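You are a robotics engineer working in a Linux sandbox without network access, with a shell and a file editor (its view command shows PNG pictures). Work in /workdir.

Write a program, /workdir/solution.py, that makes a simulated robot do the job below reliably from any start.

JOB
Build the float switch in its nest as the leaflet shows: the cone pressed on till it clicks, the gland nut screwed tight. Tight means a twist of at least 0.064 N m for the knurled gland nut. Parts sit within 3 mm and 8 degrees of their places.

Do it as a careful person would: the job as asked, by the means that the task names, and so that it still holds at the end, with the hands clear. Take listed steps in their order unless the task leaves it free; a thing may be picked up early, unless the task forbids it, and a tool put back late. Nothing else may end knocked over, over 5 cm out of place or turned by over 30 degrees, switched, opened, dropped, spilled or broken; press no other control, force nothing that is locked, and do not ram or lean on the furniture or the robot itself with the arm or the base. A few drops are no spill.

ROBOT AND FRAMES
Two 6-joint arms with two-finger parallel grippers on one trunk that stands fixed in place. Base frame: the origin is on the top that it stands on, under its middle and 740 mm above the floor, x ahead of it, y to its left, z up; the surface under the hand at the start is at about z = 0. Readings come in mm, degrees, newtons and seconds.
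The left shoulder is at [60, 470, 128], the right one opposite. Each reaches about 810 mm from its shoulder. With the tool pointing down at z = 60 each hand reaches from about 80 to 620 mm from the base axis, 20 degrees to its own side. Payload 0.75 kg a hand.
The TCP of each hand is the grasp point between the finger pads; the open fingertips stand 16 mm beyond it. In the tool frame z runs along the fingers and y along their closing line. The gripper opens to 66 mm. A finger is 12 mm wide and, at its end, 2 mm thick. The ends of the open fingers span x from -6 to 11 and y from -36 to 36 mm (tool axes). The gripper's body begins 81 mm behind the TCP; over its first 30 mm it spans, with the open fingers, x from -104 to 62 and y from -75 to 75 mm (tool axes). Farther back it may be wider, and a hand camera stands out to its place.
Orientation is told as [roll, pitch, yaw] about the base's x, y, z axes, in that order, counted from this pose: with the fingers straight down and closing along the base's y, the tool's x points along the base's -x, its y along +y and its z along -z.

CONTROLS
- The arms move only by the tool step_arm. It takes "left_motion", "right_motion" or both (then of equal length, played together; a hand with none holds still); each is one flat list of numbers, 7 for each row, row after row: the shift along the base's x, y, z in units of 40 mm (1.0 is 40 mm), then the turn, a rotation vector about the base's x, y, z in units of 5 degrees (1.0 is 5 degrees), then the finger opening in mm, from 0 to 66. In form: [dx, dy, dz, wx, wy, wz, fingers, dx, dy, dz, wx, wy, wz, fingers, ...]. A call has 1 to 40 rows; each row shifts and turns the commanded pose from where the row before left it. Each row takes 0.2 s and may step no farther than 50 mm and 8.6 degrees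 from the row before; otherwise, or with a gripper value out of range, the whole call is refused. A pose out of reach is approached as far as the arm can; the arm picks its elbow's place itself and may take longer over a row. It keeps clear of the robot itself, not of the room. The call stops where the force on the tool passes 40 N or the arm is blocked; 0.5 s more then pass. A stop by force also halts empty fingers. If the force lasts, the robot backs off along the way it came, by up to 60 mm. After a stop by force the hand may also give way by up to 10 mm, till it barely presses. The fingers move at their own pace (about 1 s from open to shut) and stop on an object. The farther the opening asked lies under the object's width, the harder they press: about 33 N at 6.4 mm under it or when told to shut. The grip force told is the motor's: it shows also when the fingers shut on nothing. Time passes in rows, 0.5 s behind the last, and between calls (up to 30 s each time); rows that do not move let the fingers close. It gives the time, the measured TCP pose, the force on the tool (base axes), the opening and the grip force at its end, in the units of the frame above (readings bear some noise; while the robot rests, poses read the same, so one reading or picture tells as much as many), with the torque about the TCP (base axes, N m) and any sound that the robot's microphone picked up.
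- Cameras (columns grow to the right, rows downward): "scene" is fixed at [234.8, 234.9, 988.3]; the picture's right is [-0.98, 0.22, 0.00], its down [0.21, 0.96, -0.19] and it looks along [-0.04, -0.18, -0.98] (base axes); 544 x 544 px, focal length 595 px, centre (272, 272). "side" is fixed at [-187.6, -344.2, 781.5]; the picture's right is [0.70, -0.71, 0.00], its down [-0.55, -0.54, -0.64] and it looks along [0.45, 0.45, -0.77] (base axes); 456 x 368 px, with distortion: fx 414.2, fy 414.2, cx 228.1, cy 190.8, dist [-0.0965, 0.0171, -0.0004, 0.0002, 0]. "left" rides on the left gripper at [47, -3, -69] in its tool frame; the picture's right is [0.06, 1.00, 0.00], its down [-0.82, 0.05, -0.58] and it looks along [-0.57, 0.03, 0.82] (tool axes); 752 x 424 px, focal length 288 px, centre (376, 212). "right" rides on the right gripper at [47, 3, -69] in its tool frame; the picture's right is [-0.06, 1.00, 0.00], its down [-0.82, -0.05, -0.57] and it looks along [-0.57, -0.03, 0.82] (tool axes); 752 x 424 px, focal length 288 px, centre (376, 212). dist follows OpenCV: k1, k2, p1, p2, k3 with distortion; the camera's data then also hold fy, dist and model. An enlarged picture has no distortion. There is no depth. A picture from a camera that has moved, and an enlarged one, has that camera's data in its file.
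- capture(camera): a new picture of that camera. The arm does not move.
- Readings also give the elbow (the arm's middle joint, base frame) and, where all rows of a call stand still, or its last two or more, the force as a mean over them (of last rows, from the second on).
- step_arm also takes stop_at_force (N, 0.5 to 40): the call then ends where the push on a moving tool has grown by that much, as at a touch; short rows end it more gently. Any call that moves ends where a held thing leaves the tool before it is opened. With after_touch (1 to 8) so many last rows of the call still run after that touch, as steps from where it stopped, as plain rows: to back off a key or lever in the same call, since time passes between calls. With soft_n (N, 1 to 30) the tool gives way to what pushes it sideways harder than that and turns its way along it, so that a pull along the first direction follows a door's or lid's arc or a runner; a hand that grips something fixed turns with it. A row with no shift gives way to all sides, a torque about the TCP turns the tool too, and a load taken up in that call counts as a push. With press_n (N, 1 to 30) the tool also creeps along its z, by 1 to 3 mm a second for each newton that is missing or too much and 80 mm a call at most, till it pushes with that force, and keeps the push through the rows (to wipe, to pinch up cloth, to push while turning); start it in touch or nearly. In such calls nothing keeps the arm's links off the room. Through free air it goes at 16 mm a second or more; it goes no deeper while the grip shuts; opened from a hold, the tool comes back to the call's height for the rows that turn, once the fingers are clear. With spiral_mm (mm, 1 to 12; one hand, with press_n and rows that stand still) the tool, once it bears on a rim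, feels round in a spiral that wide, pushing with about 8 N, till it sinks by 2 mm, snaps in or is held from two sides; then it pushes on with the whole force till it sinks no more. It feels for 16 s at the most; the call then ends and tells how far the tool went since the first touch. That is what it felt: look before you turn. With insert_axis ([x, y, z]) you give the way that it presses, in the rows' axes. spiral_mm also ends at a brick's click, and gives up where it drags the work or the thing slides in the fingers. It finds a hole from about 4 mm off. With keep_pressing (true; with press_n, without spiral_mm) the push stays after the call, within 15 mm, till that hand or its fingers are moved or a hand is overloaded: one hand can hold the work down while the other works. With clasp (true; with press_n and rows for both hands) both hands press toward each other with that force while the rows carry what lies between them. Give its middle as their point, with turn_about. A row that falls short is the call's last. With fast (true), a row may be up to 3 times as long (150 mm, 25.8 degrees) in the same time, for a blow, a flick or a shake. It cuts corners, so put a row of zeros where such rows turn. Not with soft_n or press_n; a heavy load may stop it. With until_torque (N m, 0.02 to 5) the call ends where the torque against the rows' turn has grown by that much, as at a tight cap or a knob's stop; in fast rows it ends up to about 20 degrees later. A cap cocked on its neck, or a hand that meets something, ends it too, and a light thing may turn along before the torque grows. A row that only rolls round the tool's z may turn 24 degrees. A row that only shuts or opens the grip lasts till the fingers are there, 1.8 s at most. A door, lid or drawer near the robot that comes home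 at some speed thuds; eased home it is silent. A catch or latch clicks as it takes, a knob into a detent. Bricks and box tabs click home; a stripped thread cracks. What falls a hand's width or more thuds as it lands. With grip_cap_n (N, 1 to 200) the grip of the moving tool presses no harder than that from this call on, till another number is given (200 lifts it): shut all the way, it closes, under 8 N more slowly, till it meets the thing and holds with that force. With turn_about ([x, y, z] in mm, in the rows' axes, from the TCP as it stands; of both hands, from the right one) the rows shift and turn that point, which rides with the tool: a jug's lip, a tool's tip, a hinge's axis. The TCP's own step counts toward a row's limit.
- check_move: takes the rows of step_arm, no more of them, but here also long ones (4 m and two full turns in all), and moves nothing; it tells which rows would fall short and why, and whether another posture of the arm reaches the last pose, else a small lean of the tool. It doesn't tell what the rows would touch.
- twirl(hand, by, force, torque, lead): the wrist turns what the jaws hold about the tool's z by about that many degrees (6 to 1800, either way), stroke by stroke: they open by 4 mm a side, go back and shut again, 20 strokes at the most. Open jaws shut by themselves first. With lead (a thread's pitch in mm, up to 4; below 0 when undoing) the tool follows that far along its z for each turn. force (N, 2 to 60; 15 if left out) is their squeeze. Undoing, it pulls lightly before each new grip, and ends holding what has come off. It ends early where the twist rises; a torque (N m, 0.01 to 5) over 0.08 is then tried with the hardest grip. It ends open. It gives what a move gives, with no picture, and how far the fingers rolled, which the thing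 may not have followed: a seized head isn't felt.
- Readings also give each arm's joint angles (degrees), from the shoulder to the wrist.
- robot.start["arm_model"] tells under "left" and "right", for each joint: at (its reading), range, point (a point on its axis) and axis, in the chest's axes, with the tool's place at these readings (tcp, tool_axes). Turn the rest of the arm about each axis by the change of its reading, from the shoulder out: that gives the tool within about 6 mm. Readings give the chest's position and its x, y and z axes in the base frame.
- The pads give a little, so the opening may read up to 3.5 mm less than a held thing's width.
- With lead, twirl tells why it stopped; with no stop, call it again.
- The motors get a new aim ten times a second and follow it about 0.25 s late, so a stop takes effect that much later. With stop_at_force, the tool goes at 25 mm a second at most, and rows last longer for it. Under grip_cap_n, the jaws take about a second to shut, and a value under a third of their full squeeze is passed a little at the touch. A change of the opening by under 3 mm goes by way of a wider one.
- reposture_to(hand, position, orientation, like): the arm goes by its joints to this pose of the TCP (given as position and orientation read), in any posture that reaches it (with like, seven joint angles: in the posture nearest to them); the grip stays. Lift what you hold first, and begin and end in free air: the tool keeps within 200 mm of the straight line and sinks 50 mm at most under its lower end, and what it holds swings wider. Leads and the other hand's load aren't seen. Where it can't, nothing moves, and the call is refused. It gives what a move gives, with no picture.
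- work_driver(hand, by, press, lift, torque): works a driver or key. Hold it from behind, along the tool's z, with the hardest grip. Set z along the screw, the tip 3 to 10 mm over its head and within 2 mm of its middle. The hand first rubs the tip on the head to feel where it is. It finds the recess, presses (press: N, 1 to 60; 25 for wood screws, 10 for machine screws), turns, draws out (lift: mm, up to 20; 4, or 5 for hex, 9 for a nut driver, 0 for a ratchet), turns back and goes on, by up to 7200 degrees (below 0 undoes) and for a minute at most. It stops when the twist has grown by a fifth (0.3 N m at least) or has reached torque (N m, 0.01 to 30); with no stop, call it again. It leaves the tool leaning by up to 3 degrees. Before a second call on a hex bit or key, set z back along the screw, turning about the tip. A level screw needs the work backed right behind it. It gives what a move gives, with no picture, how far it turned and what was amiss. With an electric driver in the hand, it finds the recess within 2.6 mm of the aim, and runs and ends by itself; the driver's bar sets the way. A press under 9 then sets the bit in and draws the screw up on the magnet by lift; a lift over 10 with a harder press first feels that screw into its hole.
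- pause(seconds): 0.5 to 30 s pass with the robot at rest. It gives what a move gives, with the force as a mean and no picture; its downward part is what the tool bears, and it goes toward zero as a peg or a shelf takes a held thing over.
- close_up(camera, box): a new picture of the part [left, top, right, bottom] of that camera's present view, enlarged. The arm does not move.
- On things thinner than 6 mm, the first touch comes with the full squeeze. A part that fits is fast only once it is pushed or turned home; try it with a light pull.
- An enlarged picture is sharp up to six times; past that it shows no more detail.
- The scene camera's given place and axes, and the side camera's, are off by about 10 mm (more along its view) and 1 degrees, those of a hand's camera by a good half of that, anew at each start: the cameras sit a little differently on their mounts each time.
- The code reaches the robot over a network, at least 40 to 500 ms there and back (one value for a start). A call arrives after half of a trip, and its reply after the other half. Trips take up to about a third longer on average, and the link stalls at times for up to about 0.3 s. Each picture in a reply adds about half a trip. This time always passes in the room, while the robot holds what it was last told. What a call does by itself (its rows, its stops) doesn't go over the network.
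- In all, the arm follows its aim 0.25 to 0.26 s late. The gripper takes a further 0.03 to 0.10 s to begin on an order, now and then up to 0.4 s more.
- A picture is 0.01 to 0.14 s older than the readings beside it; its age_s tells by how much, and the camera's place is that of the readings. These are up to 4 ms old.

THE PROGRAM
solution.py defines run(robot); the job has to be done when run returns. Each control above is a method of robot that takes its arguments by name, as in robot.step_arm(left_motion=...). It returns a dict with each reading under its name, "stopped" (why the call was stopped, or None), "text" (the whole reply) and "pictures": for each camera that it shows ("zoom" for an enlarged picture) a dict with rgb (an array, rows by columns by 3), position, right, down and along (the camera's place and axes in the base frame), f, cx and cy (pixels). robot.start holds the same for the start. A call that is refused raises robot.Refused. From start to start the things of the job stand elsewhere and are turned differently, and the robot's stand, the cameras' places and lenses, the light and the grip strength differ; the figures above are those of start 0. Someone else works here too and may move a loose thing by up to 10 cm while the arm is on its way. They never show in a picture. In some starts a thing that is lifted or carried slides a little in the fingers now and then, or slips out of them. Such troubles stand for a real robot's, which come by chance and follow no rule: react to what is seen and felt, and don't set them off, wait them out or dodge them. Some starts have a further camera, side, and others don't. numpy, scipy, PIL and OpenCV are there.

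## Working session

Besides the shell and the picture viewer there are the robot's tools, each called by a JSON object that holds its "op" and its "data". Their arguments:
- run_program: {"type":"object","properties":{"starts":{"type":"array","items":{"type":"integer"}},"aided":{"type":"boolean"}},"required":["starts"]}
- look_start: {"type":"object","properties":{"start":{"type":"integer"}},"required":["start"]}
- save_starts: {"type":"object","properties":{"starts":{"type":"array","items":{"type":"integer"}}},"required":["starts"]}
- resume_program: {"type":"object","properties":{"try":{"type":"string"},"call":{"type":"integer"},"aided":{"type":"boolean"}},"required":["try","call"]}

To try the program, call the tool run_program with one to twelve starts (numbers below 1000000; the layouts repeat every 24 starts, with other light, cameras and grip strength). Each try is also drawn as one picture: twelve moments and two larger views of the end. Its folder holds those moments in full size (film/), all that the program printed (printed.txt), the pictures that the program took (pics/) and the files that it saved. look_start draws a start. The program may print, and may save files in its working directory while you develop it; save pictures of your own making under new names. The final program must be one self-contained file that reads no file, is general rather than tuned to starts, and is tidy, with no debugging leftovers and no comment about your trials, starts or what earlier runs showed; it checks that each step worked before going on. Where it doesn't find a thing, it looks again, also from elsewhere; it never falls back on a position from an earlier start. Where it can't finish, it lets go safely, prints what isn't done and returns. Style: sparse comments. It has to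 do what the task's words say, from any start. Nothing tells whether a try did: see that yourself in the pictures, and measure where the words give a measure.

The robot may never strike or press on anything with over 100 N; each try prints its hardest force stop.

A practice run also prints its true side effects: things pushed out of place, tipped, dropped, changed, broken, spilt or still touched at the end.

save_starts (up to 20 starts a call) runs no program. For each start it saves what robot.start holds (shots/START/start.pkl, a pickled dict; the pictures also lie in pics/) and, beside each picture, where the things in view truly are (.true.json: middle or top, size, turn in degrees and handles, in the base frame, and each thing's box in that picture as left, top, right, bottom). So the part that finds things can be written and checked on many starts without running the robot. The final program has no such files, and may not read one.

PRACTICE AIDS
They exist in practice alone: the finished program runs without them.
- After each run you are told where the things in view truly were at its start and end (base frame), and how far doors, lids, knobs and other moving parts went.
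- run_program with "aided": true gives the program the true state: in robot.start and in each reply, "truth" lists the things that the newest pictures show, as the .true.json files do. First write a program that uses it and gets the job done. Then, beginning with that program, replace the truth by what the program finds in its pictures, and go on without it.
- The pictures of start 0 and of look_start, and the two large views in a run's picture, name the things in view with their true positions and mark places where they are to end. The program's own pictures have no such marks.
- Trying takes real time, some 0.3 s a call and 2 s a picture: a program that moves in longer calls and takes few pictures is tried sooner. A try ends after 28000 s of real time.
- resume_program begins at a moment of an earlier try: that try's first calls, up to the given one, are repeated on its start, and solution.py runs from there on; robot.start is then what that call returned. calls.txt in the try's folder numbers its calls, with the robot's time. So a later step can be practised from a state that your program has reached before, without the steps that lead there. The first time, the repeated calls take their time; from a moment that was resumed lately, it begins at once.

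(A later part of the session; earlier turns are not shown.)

View /workdir/pics/leaf.png

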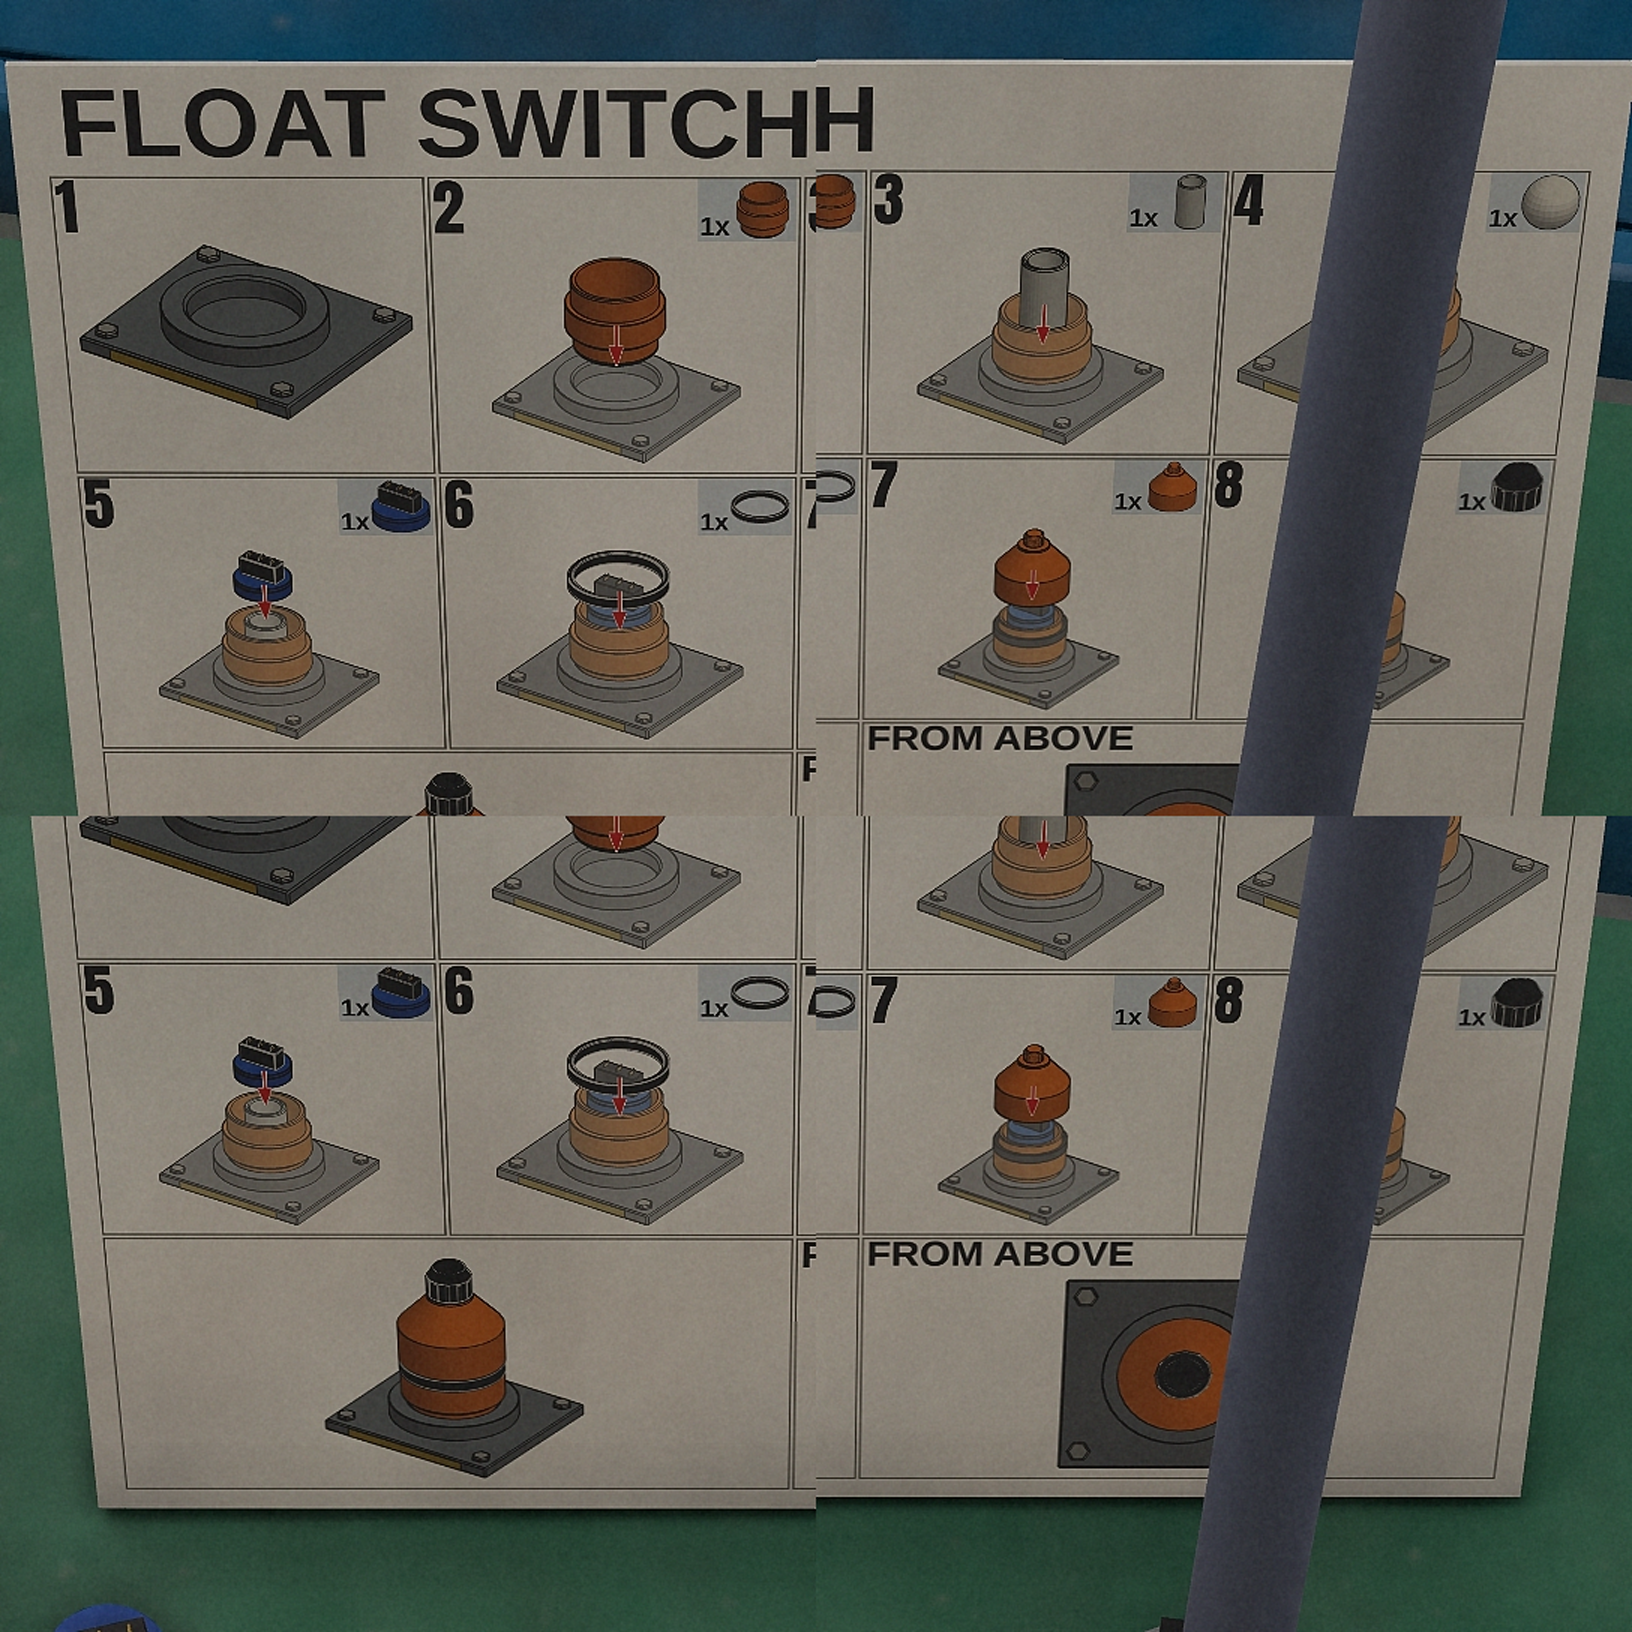

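View /workdir/pics/parts.png

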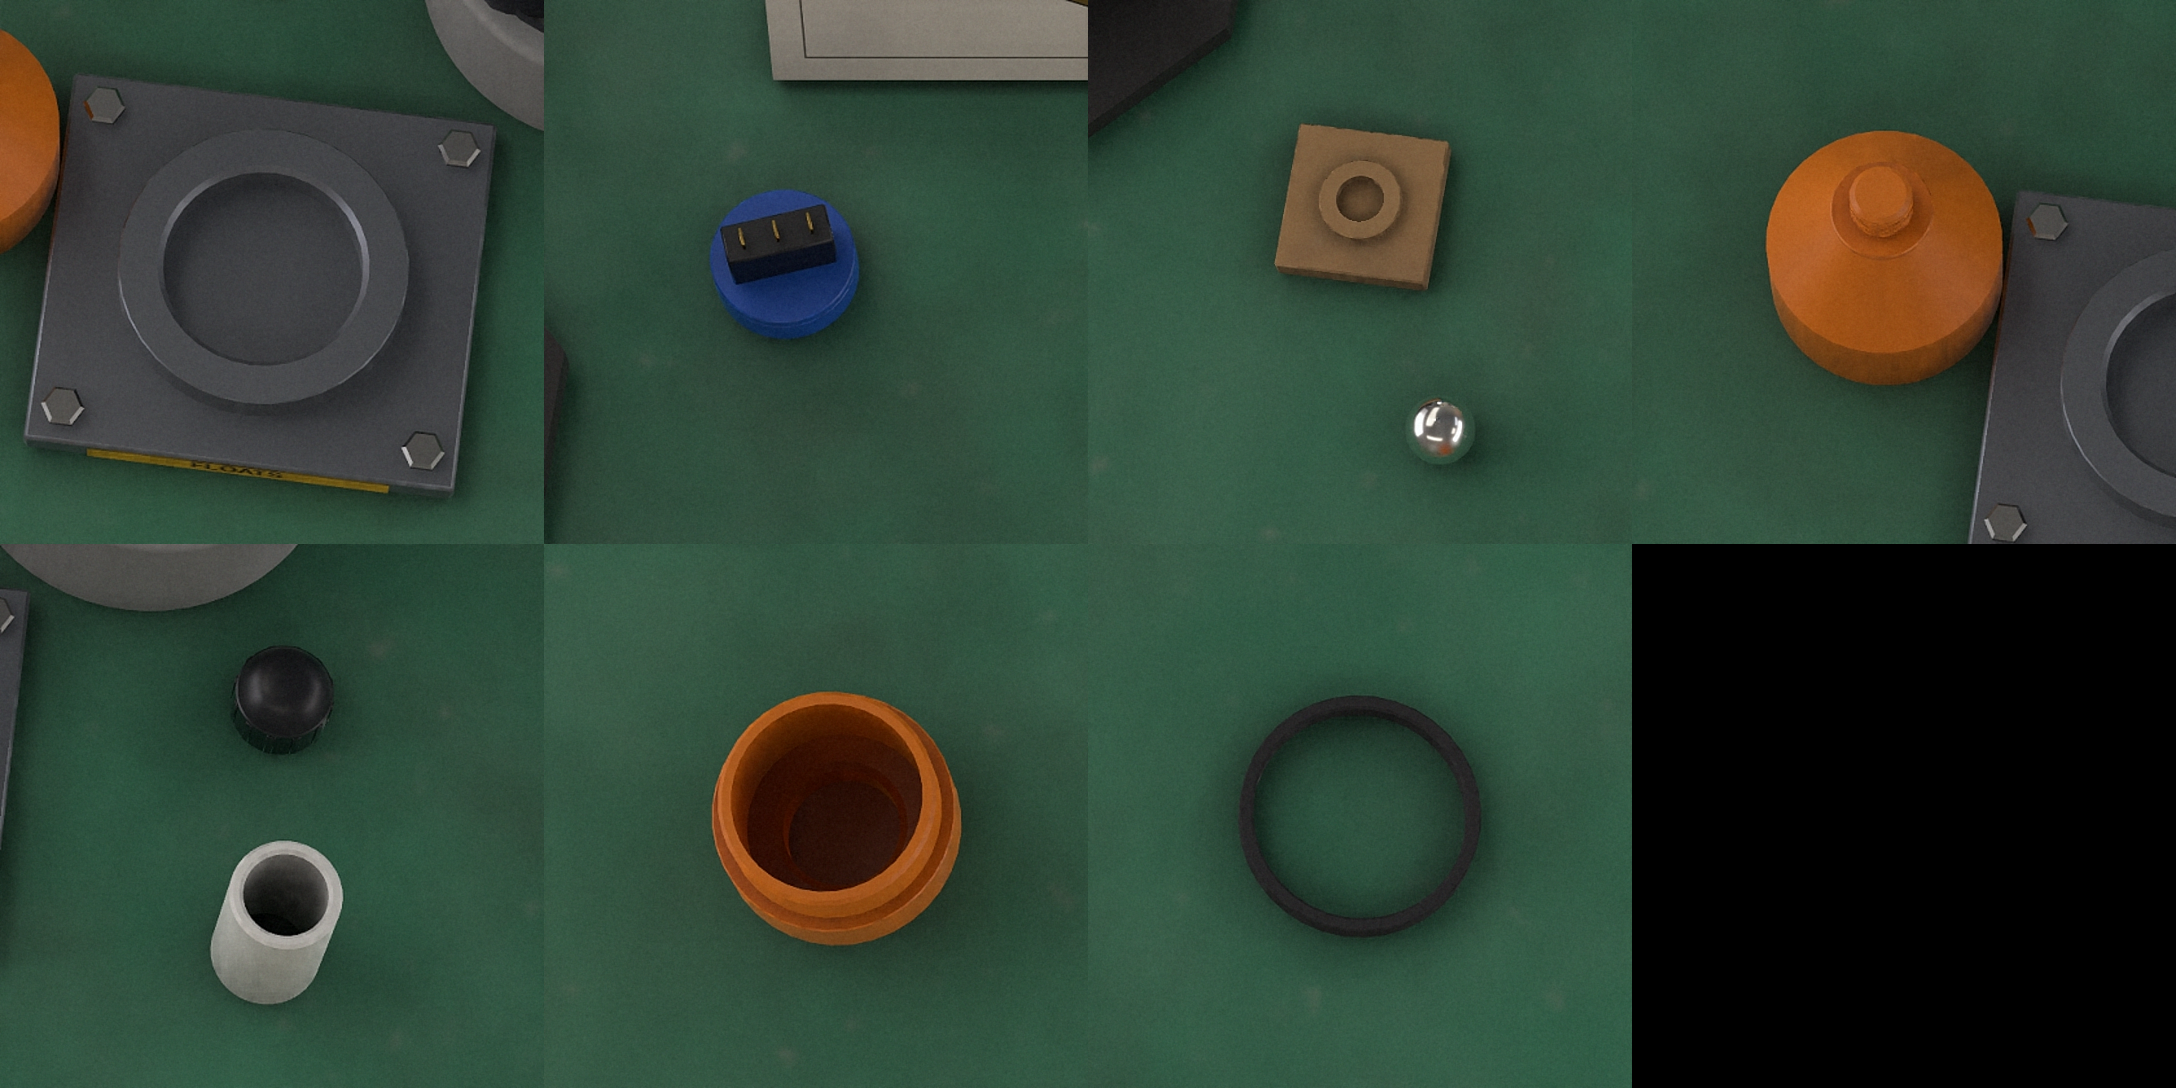

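```bash
cd /workdir
cat > solution.py <<'E'
import numpy as np
def show(tag,r,h='left'):
    print(tag, r['clock'], r[h+'_position'], r[h+'_orientation'], r[h+'_force'], r[h+'_finger_gap'], r['stopped'], list(r.get('pictures',{})))
def run(robot):
    s=robot.start
    show('start',s); show('start',s,'right')
    print([a for a in dir(robot) if not a.startswith('_')])
    r=robot.step_arm(left_motion=[0,0,0,0,0,0,66]*3); print(r['text']); print(r.keys())
    for i in range(3):
        r=robot.step_arm(left_motion=[0,0,0,0,0,0,66]*1); show('still',r)
    for i in range(6):
        r=robot.step_arm(left_motion=[1/40,0,0,0,0,0,66]*1); show('x+1',r)
    for i in range(8):
        r=robot.step_arm(left_motion=[-1/40,0,0,0,0,0,66]*1); show('x-1',r)
    for i in range(6):
        r=robot.step_arm(left_motion=[0,0,1/40,0,0,0,66]*1); show('z+1',r)
    for i in range(8):
        r=robot.step_arm(left_motion=[0,0,-1/40,0,0,0,66]*1); show('z-1',r)
    p=np.array(r['left_position'])
    for tgt in ([130,0,60],[100,0,60],[80,0,60],[60,0,60],[0,0,200],[0,100,60],[100,-100,60],[100,-150,60]):
        d=(np.array(tgt)-p)/40
        c=robot.check_move(left_motion=[*d,0,0,0,66]); print(tgt,c['text'])
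    print(c)
E
```

```text
(no output)
```

{"op": "run_program", "data": {"starts": [0], "aided": true}}

```text
start 0: the program ran to its end; ended at 27 s after 40 calls; force stops 0; side effects: none; picture: runs/005_start0/film.png
truly, at the start (base frame, mm): float cup middle [230.0, -70.0, 25.0], turned -125.0 degrees; ball guide middle [137.0, 66.0, 25.0], turned 42.0 degrees; steel ball middle [304.0, -17.0, 10.0], turned 100.0 degrees; microswitch carrier middle [237.0, -256.0, 13.0], turned -131.0 degrees; float gasket middle [90.0, 181.0, 4.0], turned -6.0 degrees; float cone middle [-107.0, 162.0, 30.0], turned 99.0 degrees; knurled gland nut middle [98.0, -134.0, 11.0], turned -139.0 degrees; ball rest middle [332.0, -191.0, 6.0], turned 135.0 degrees; leaflet middle [-70.0, -174.0, 133.0], turned 134.0 degrees
truly, at the end (base frame, mm): float cup middle [230.0, -70.0, 25.0], turned -125.0 degrees; ball guide middle [137.0, 66.0, 25.0], turned 42.0 degrees; steel ball middle [304.0, -17.0, 10.0], turned 100.0 degrees; microswitch carrier middle [237.0, -256.0, 13.0], turned -131.0 degrees; float gasket middle [90.0, 181.0, 4.0], turned -6.0 degrees; float cone middle [-107.0, 162.0, 30.0], turned 99.0 degrees; knurled gland nut middle [98.0, -134.0, 11.0], turned -139.0 degrees; ball rest middle [332.0, -191.0, 6.0], turned 135.0 degrees; leaflet middle [-70.0, -174.0, 133.0], turned 134.0 degrees
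bot's body; short by 3.0 mm and 0.0 degrees; no clear posture reaches the last pose from here; it does with the tool turned by [-15.0, 0.0, 0.0] degrees about the base axes)
[0, 0, 200] left hand would fall short: row 1 (row 1: the arm would meet the robot's body; short by 18.0 mm and 0.0 degrees; no clear posture reaches the last pose from here; it does with the tool turned by [-11.0, 11.0, 0.0] degrees about the base axes)
[0, 100, 60] every row is in reach
[100, -100, 60] every row is in reach
[100, -150, 60] left hand would fall short: row 1 (row 1: the arm is stretched; short by 68.0 mm and 0.0 degrees; no clear posture reaches the last pose from here; it does with the tool turned by [-30.0, 0.0, 0.0] degrees about the base axes)
{'stopped': None, 'text': 'left hand would fall short: row 1 (row 1: the arm is stretched; short by 68.0 mm and 0.0 degrees; no clear posture reaches the last pose from here; it does with the tool turned by [-30.0, 0.0, 0.0] degrees about the base axes)', 'left hand would fall short': 'row 1 (row 1: the arm is stretched; short by 68.0 mm and 0.0 degrees; no clear posture reaches the last pose from here; it does with the tool turned by [-30.0, 0.0, 0.0] degrees about the base axes)', 'truth': [{'name': 'float cup', 'centre': [230.0, -70.0, 25.0], 'size': [59.0, 59.0, 50.0], 'yaw': -125.0, 'tilt': 0, 'foot_top_z': [0.0, 50.0]}, {'name': 'ball guide', 'centre': [137.0, 66.0, 25.0], 'size': [28.0, 28.0, 50.0], 'yaw': 42.0, 'tilt': 0, 'foot_top_z': [0.0, 50.0]}, {'name': 'steel ball', 'centre': [304.0, -17.0, 10.0], 'size': [20.0, 20.0, 20.0], 'yaw': 100.0, 'tilt': 0, 'foot_top_z': [0.0, 20.0]}, {'name': 'microswitch carrier', 'centre': [237.0, -256.0, 13.0], 'size': [38.0, 38.0, 25.0], 'yaw': -131.0, 'tilt': 0, 'foot_top_z': [0.0, 25.0]}, {'name':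 'float gasket', 'centre': [90.0, 181.0, 4.0], 'size': [60.0, 60.0, 8.0], 'yaw': -6.0, 'tilt': 0, 'foot_top_z': [0.0, 8.0]}, {'name': 'float cone', 'centre': [-107.0, 162.0, 30.0], 'size': [60.0, 60.0, 60.0], 'yaw': 99.0, 'tilt': 0, 'foot_top_z': [0.0, 60.0]}, {'name': 'knurled gland nut', 'centre': [98.0, -134.0, 11.0], 'size': [25.0, 25.0, 22.0], 'yaw': -139.0, 'tilt': 0, 'foot_top_z': [0.0, 22.0]}, {'name': 'ball rest', 'centre': [332.0, -191.0, 6.0], 'size': [44.0, 44.0, 12.0], 'yaw': 135.0, 'tilt': 0, 'foot_top_z': [0.0, 12.0]}, {'name': 'leaflet', 'centre': [-70.0, -174.0, 133.0], 'size': [420.0, 193.0, 265.0], 'yaw': 134.0, 'tilt': 0, 'foot_top_z': [0.0, 265.0]}], 'pictures': {}}
```

```bash
cd /workdir; cat runs/*_start0/printed.txt | cut -c1-400
```

```text
start 0.0 [346.5, 78.1, 245.3] [0.6, 0.4, 0.0] [-0.7, 0.5, 0.2] 65.9 None ['scene', 'right', 'left', 'side']
start 0.0 [349.9, -228.5, 215.3] [-0.3, 0.5, 0.0] [0.2, 0.2, -0.3] 65.9 None ['scene', 'right', 'left', 'side']
['Refused', 'start']
clock: 1.2
left_position: [346.5, 78.1, 245.4]
left_orientation: [0.6, 0.4, 0.0]
left_force: [-0.3, 0.3, -0.3]
left_mean force: [-0.71, 0.55, -0.61]
left_moment: [0.03, -0.02, 0.06]
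left_finger_gap: 65.9
left_gripper_force: 0.0
left_joint angles: [53.9, 29.8, 0.0, 43.5, 0.0, 107.5, 53.8]
left_elbow: [177.8, 308.0, 358.7]
right_position: [349.5, -228.0, 215.4]
right_orientation: [-0.1, 0.6, 0.0]
right_force: [-0.2, 0.1, -0.1]
right_mean force: [-0.4, 0.39, -0.25]
right_moment: [-0.04, -0.06, 0.0]
right_finger_gap: 65.9
right_gripper_force: 0.1
right_joint angles: [39.8, 3.8, 0.0, 87.7, 0.3, 89.0, 39.7]
right_elbow: [121.0, -419.1, 423.0]
left joints allow a turn about the tool's z of: [220.0, -120.0]
chest position: [-0.1, 0.1, 128.1]
chest axes: [[1.0, 0.0, 0.0], [0.0, 1.0, 0.0], [0.0, 0.0, 1.0]]
dict_keys(['stopped', 'text', 'clock', 'left_position', 'left_orientation', 'left_force', 'left_mean force', 'left_moment', 'left_finger_gap', 'left_gripper_force', 'left_joint angles', 'left_elbow', 'right_position', 'right_orientation', 'right_force', 'right_mean force', 'right_moment', 'right_finger_gap', 'right_gripper_force', 'right_joint angles', 'right_elbow', "left joints allow a turn abou
still 2.0 [346.5, 78.1, 245.4] [0.6, 0.4, 0.0] [-0.3, -0.2, -1.1] 65.9 None []
still 2.8 [346.5, 78.1, 245.4] [0.6, 0.4, 0.0] [-1.2, -0.2, -0.8] 65.9 None []
still 3.6 [346.6, 78.1, 245.4] [0.6, 0.4, 0.0] [-0.3, 0.8, -0.4] 65.9 None []
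x+1 4.4 [346.7, 78.0, 245.8] [0.5, 0.3, 0.0] [-7.3, 10.2, -7.6] 65.9 None []
x+1 5.2 [347.4, 78.0, 247.5] [0.3, 0.2, 0.0] [-8.3, 11.8, -8.4] 65.9 None []
x+1 6.0 [348.5, 78.7, 247.5] [0.3, 0.2, 0.1] [-5.1, 6.8, -3.3] 65.9 None []
x+1 6.8 [349.0, 78.1, 249.3] [0.1, 0.0, 0.1] [-9.5, 12.7, -7.7] 65.9 None []
x+1 7.6 [349.8, 78.6, 250.0] [0.1, 0.0, 0.1] [-10.7, 12.5, -8.1] 65.9 None []
x+1 8.5 [350.9, 78.6, 249.7] [0.1, 0.0, 0.1] [-9.6, 12.7, -8.2] 65.9 None []
x-1 9.2 [351.1, 78.3, 249.5] [0.1, 0.0, 0.1] [-10.6, 12.5, -9.5] 65.9 None []
x-1 10.0 [351.2, 78.3, 249.4] [0.1, 0.0, 0.1] [-0.5, 1.1, 0.9] 65.9 None []
x-1 10.8 [350.7, 78.8, 247.7] [0.4, 0.2, 0.1] [4.2, -6.4, 6.4] 65.9 None []
x-1 11.6 [350.2, 78.9, 243.9] [0.7, 0.5, 0.0] [6.8, -8.9, 6.4] 65.9 None []
x-1 12.4 [349.8, 78.7, 243.9] [0.7, 0.5, 0.0] [-4.7, 5.8, -4.4] 65.9 None []
x-1 13.2 [348.7, 78.0, 244.1] [0.7, 0.5, 0.0] [4.7, -6.3, 5.1] 65.9 None []
x-1 14.0 [348.3, 77.8, 241.6] [0.9, 0.6, 0.0] [7.9, -9.8, 6.4] 65.9 None []
x-1 14.8 [346.8, 77.3, 240.7] [1.1, 0.7, 0.0] [8.5, -11.4, 7.6] 65.9 None []
z+1 15.6 [346.7, 77.4, 240.6] [1.1, 0.8, 0.0] [7.3, -8.4, 4.9] 65.9 None []
z+1 16.4 [346.7, 77.4, 240.7] [1.1, 0.7, 0.0] [1.6, -1.3, -1.4] 65.9 None []
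z+1 17.2 [346.5, 77.7, 241.3] [1.1, 0.8, -0.1] [-2.2, 4.8, -6.0] 65.9 None []
z+1 18.0 [346.3, 77.9, 241.7] [1.2, 0.8, -0.1] [-3.2, 5.1, -5.4] 65.9 None []
z+1 18.8 [346.0, 78.2, 244.1] [1.1, 0.8, -0.1] [-4.9, 6.5, -6.1] 65.9 None []
z+1 19.6 [345.6, 78.0, 244.6] [1.1, 0.8, 0.0] [-3.4, 6.0, -7.0] 65.9 None []
z-1 20.4 [346.0, 77.9, 245.5] [1.0, 0.7, -0.1] [-4.8, 6.8, -6.7] 65.9 None []
z-1 21.2 [346.0, 77.8, 245.7] [0.9, 0.6, -0.1] [-4.3, 6.4, -6.8] 65.9 None []
z-1 22.0 [345.9, 77.8, 245.8] [0.9, 0.6, -0.1] [3.3, -4.3, 2.2] 65.9 None []
z-1 22.8 [346.1, 77.4, 245.3] [0.9, 0.6, -0.1] [8.4, -9.2, 5.9] 65.9 None []
z-1 23.6 [345.8, 77.4, 243.1] [1.0, 0.7, -0.1] [7.2, -11.1, 6.5] 65.9 None []
z-1 24.4 [346.0, 77.0, 243.0] [0.9, 0.6, -0.1] [6.6, -8.7, 5.7] 65.9 None []
z-1 25.1 [345.8, 76.9, 238.9] [1.2, 0.8, -0.1] [9.1, -11.2, 6.4] 65.9 None []
z-1 25.9 [345.8, 77.5, 235.9] [1.5, 1.0, -0.1] [10.7, -14.3, 5.5] 65.9 None []
[130, 0, 60] every row is in reach
[100, 0, 60] every row is in reach
[80, 0, 60] every row is in reach
[60, 0, 60] left hand would fall short: row 1 (row 1: the arm would meet the robot's body; short by 3.0 mm and 0.0 degrees; no clear posture reaches the last pose from here; it does with the tool turned by [-15.0, 0.0, 0.0] degrees about the base axes)
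[0, 0, 200] left hand would fall short: row 1 (row 1: the arm would meet the robot's body; short by 18.0 mm and 0.0 degrees; no clear posture reaches the last pose from here; it does with the tool turned by [-11.0, 11.0, 0.0] degrees about the base axes)
[0, 100, 60] every row is in reach
[100, -100, 60] every row is in reach
[100, -150, 60] left hand would fall short: row 1 (row 1: the arm is stretched; short by 68.0 mm and 0.0 degrees; no clear posture reaches the last pose from here; it does with the tool turned by [-30.0, 0.0, 0.0] degrees about the base axes)
{'stopped': None, 'text': 'left hand would fall short: row 1 (row 1: the arm is stretched; short by 68.0 mm and 0.0 degrees; no clear posture reaches the last pose from here; it does with the tool turned by [-30.0, 0.0, 0.0] degrees about the base axes)', 'left hand would fall short': 'row 1 (row 1: the arm is stretched; short by 68.0 mm and 0.0 degrees; no clear posture reaches the last pose from
```

```bash
cd /workdir; python3 - <<'E'
import cv2,pickle,numpy as np,json
def proj(c,P):
    d=np.array(P,float)-c['position']; x=d@c['right']/(d@c['along']); y=d@c['down']/(d@c['along'])
    if 'dist' in c:
        k=c['dist']; r2=x*x+y*y; s=1+k[0]*r2+k[1]*r2*r2; x,y=x*s,y*s
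    return int(round(c['cx']+c['f']*x)),int(round(c['cy']+c['f']*y))
out=[]
for i in (2,9,20,14):
    d=pickle.load(open(f'shots/{i}/start.pkl','rb'))
    row=[]
    for cam in ('scene','side'):
        c=d['pictures'][cam]; im=c['rgb'][:,:,::-1].copy()
        for z in range(0,900,100): cv2.circle(im,proj(c,[0,0,z]),2,(0,0,255),-1)
        for z in (0,): 
            for a in range(0,360,20): cv2.circle(im,proj(c,[50*np.cos(np.radians(a)),50*np.sin(np.radians(a)),z]),1,(0,255,255),-1)
        row.append(cv2.resize(im,(440,int(im.shape[0]*440/im.shape[1]))))
    out.append(np.vstack(row))
h=min(o.shape[0] for o in out)
cv2.imwrite('pics/a.png',np.hstack([o[:h] for o in out]))
E
```

```text
(no output)
```

View /workdir/pics/a.png

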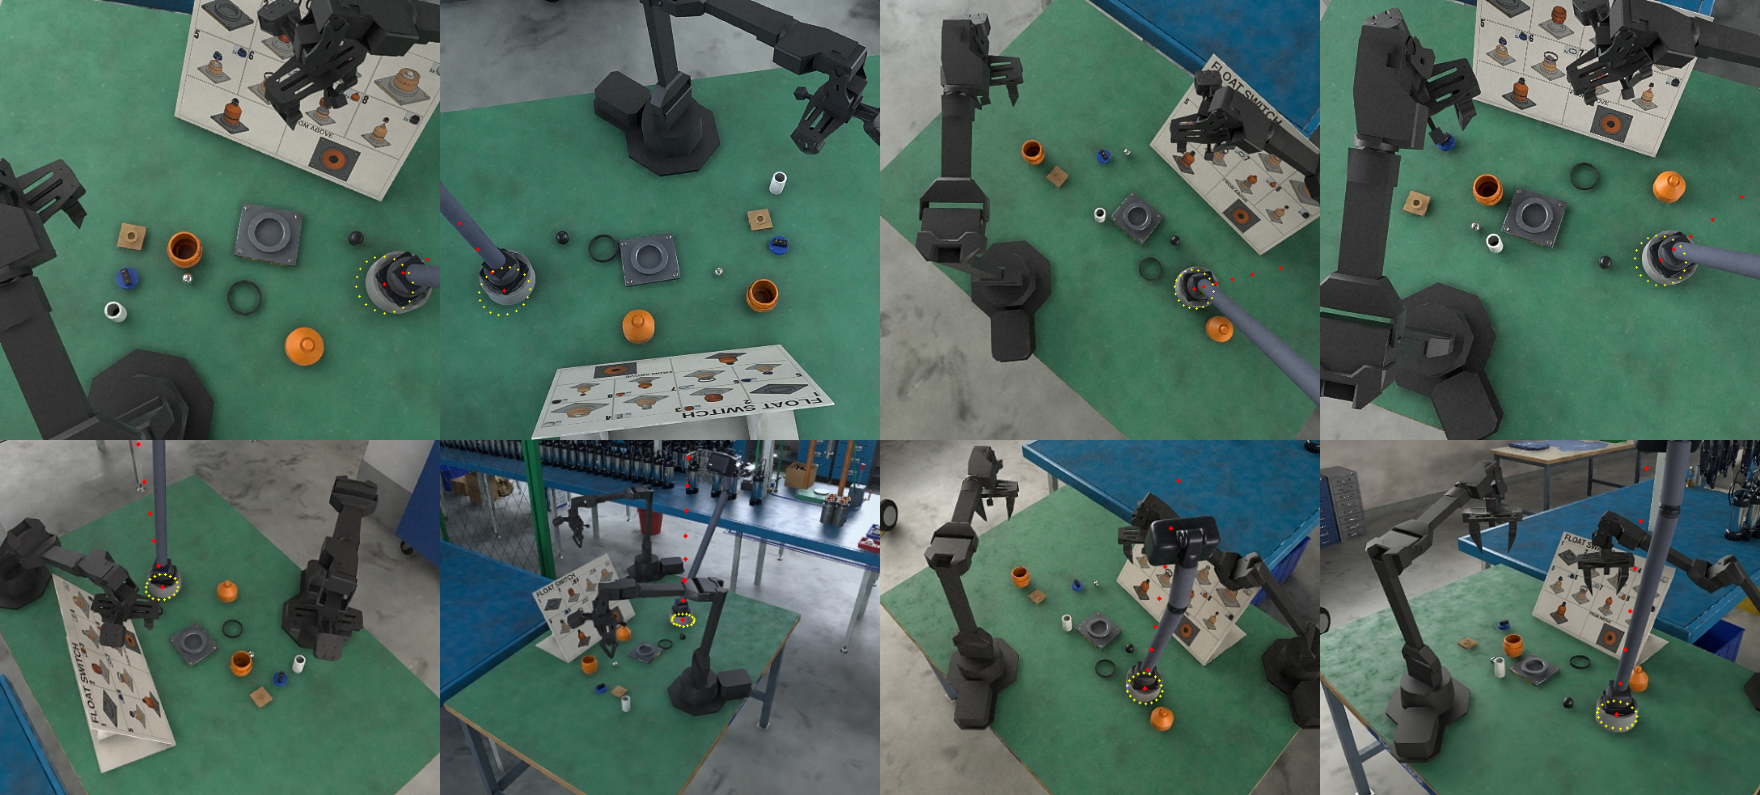

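```bash
cd /workdir; mkdir -p dev; cat > dev/u.py <<'E'
import cv2,pickle,numpy as np,json,glob,os
def proj(c,P):
    d=np.array(P,float)-c['position']; z=d@np.array(c['along']); x=d@np.array(c['right'])/z; y=d@np.array(c['down'])/z
    if 'dist' in c:
        k=c['dist']; r2=x*x+y*y; s=1+k[0]*r2+k[1]*r2*r2; x,y=x*s,y*s
    return np.stack([c['cx']+c['f']*x,c['cy']+c['f']*y],-1)
def ip(p): return tuple(int(round(v)) for v in p)
def start(i): return pickle.load(open(f'/workdir/shots/{i}/start.pkl','rb'))
def truth(i):
    T={}
    for f in glob.glob(f'/workdir/shots/{i}/pics/*.true.json'):
        for t in json.load(open(f))['things']: T[t['name']]=t
    return T
def load(f):
    c=json.load(open(f[:-4]+'.json'))
    for k in ('position','right','down','along'): c[k]=np.array(c[k],float)
    c['rgb']=cv2.imread(f)[:,:,::-1].copy()
    return c
def sheet(ims,cols,w,path):
    ims=[cv2.resize(i,(w,int(round(i.shape[0]*w/i.shape[1]))),interpolation=cv2.INTER_AREA if i.shape[1]>w else cv2.INTER_CUBIC) for i in ims]
    rows=[]
    for k in range(0,len(ims),cols):
        r=ims[k:k+cols]; h=max(i.shape[0] for i in r)
        r=[np.pad(i,((0,h-i.shape[0]),(0,0),(0,0))) for i in r]
        r+= [np.zeros((h,w,3),np.uint8)]*(cols-len(r))
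        rows.append(np.hstack(r))
    cv2.imwrite(path,np.vstack(rows))
def last(n=0): return sorted(glob.glob('/workdir/runs/*'))[-1-n]
E
python3 - <<'E'
import sys; sys.path.insert(0,'dev')
from u import *
ims=[]
for i,cam in ((9,'side'),(20,'side'),(14,'side'),(2,'side'),(4,'scene'),(5,'scene'),(0,'scene'),(11,'scene')):
    c=start(i)['pictures'][cam]; im=c['rgb'][:,:,::-1].copy()
    for z in range(50,900,100): cv2.circle(im,ip(proj(c,[-10-(z-50)*0.33,0,z])),2,(0,0,255),-1)
    t=truth(i).get('leaflet')
    if t:
        a=np.radians(t['yaw']); u=np.array([np.cos(a),np.sin(a),0]); v=np.array([-np.sin(a),np.cos(a),0]); C=np.array([*t['centre'][:2],0])
        for su in (-210,210):
            for sv,z in ((-96,0),(96,0),(0,265),(-96,265),(96,265)):
                cv2.circle(im,ip(proj(c,C+su*u+sv*v+[0,0,z])),3,(0,255,255) if z==0 else (255,0,255) if sv==0 else (255,0,0),-1)
    ims.append(im)
sheet(ims,4,440,'pics/a.png')
E
```

```text
(no output)
```

View /workdir/pics/a.png

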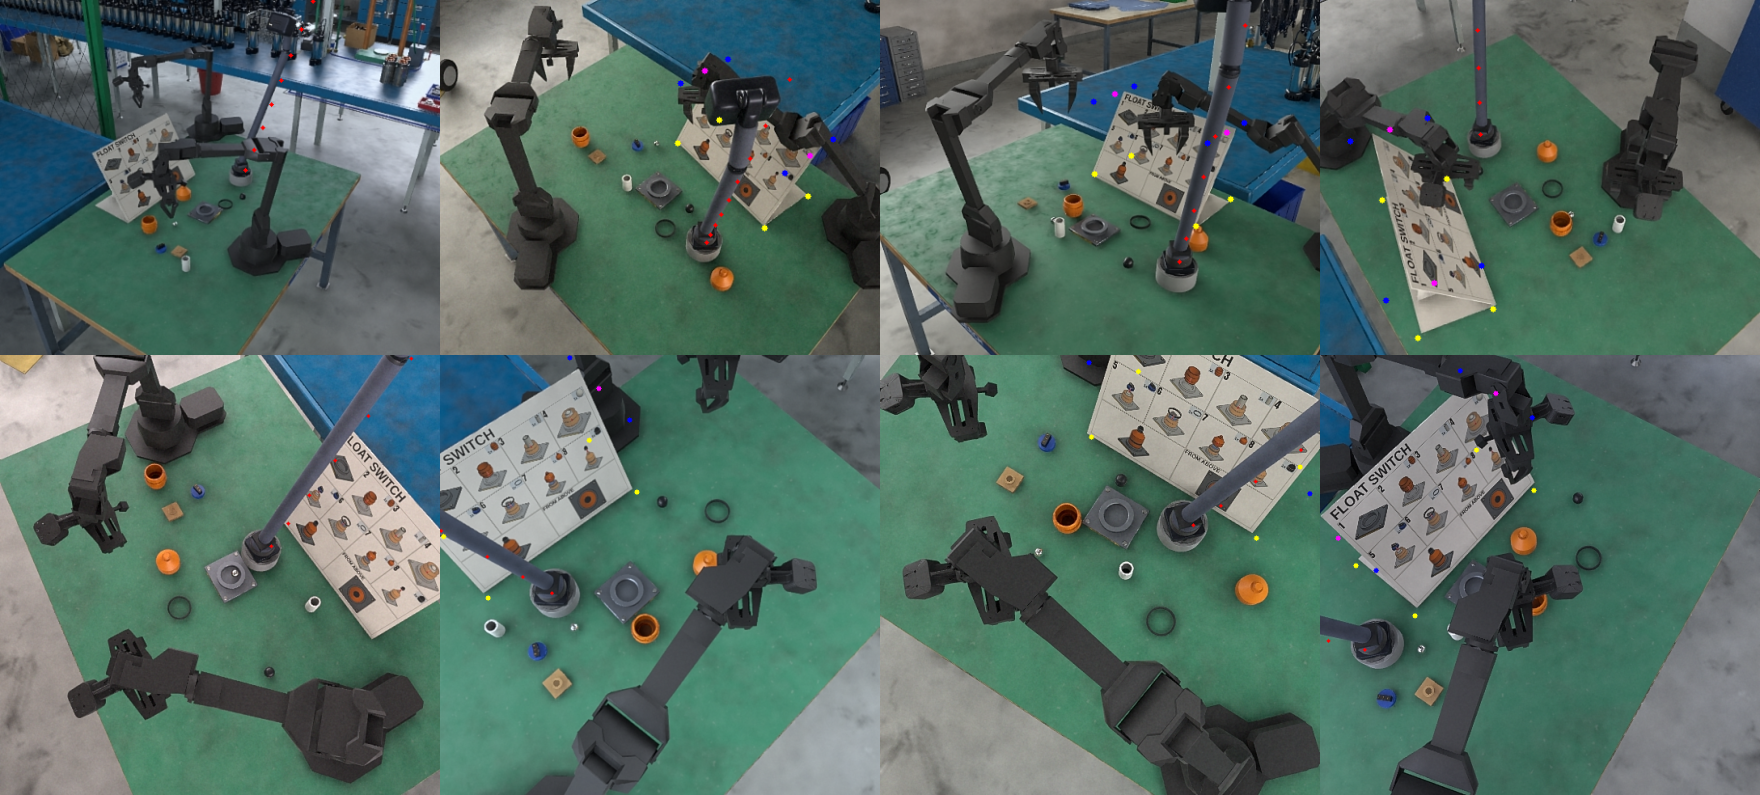

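```bash
cd /workdir; cat > solution.py <<'E'
import numpy as np, pickle
def run(robot):
    log=[]; cum=np.zeros(6)
    def mv(d,n=1,still=0,tag='',**k):
        d=np.array(list(d)+[0]*(6-len(d)),float)
        row=list(d[:3]/40/n)+list(d[3:]/5/n)+[66]
        r=robot.step_arm(left_motion=row*n+[0,0,0,0,0,0,66]*still,**k)
        cum[:]+=d
        log.append((tag,cum.copy(),{a:b for a,b in r.items() if a.startswith('left') or a in('clock','stopped')}))
    mv([0,0,0],tag='s')
    mv([-100,120,-100],6,tag='go')
    for i in range(3): mv([0,0,0],5,tag='wait')
    for ax in range(3):
        for s in (1,-1,-1,1):
            d=[0,0,0]; d[ax]=30*s; mv(d,3,tag='big'); mv([0,0,0],3,tag='wait')
    for ax in range(3):
        for s in [1]*8+[-1]*16+[1]*8:
            d=[0,0,0]; d[ax]=1.*s; mv(d,1,tag='small')
    for i in range(3): mv([0,0,0],5,tag='wait')
    pickle.dump(log,open('log.pkl','wb'))
E
```

```text
(no output)
```

{"op": "run_program", "data": {"starts": [0]}}

```text
start 0: the program ran to its end; ended at 118 s after 128 calls; force stops 0; side effects: none; picture: runs/006_start0/film.png
truly, at the start (base frame, mm): float cup middle [230.0, -70.0, 25.0], turned -125.0 degrees; ball guide middle [137.0, 66.0, 25.0], turned 42.0 degrees; steel ball middle [304.0, -17.0, 10.0], turned 100.0 degrees; microswitch carrier middle [237.0, -256.0, 13.0], turned -131.0 degrees; float gasket middle [90.0, 181.0, 4.0], turned -6.0 degrees; float cone middle [-107.0, 162.0, 30.0], turned 99.0 degrees; knurled gland nut middle [98.0, -134.0, 11.0], turned -139.0 degrees; ball rest middle [332.0, -191.0, 6.0], turned 135.0 degrees; leaflet middle [-70.0, -174.0, 133.0], turned 134.0 degrees
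truly, at the end (base frame, mm): float cup middle [230.0, -70.0, 25.0], turned -125.0 degrees; ball guide middle [137.0, 66.0, 25.0], turned 42.0 degrees; steel ball middle [304.0, -17.0, 10.0], turned 100.0 degrees; microswitch carrier middle [237.0, -256.0, 13.0], turned -131.0 degrees; float gasket middle [90.0, 181.0, 4.0], turned -6.0 degrees; float cone middle [-107.0, 162.0, 30.0], turned 99.0 degrees; knurled gland nut middle [98.0, -134.0, 11.0], turned -139.0 degrees; ball rest middle [332.0, -191.0, 6.0], turned 135.0 degrees; leaflet middle [-70.0, -174.0, 133.0], turned 134.0 degrees
```

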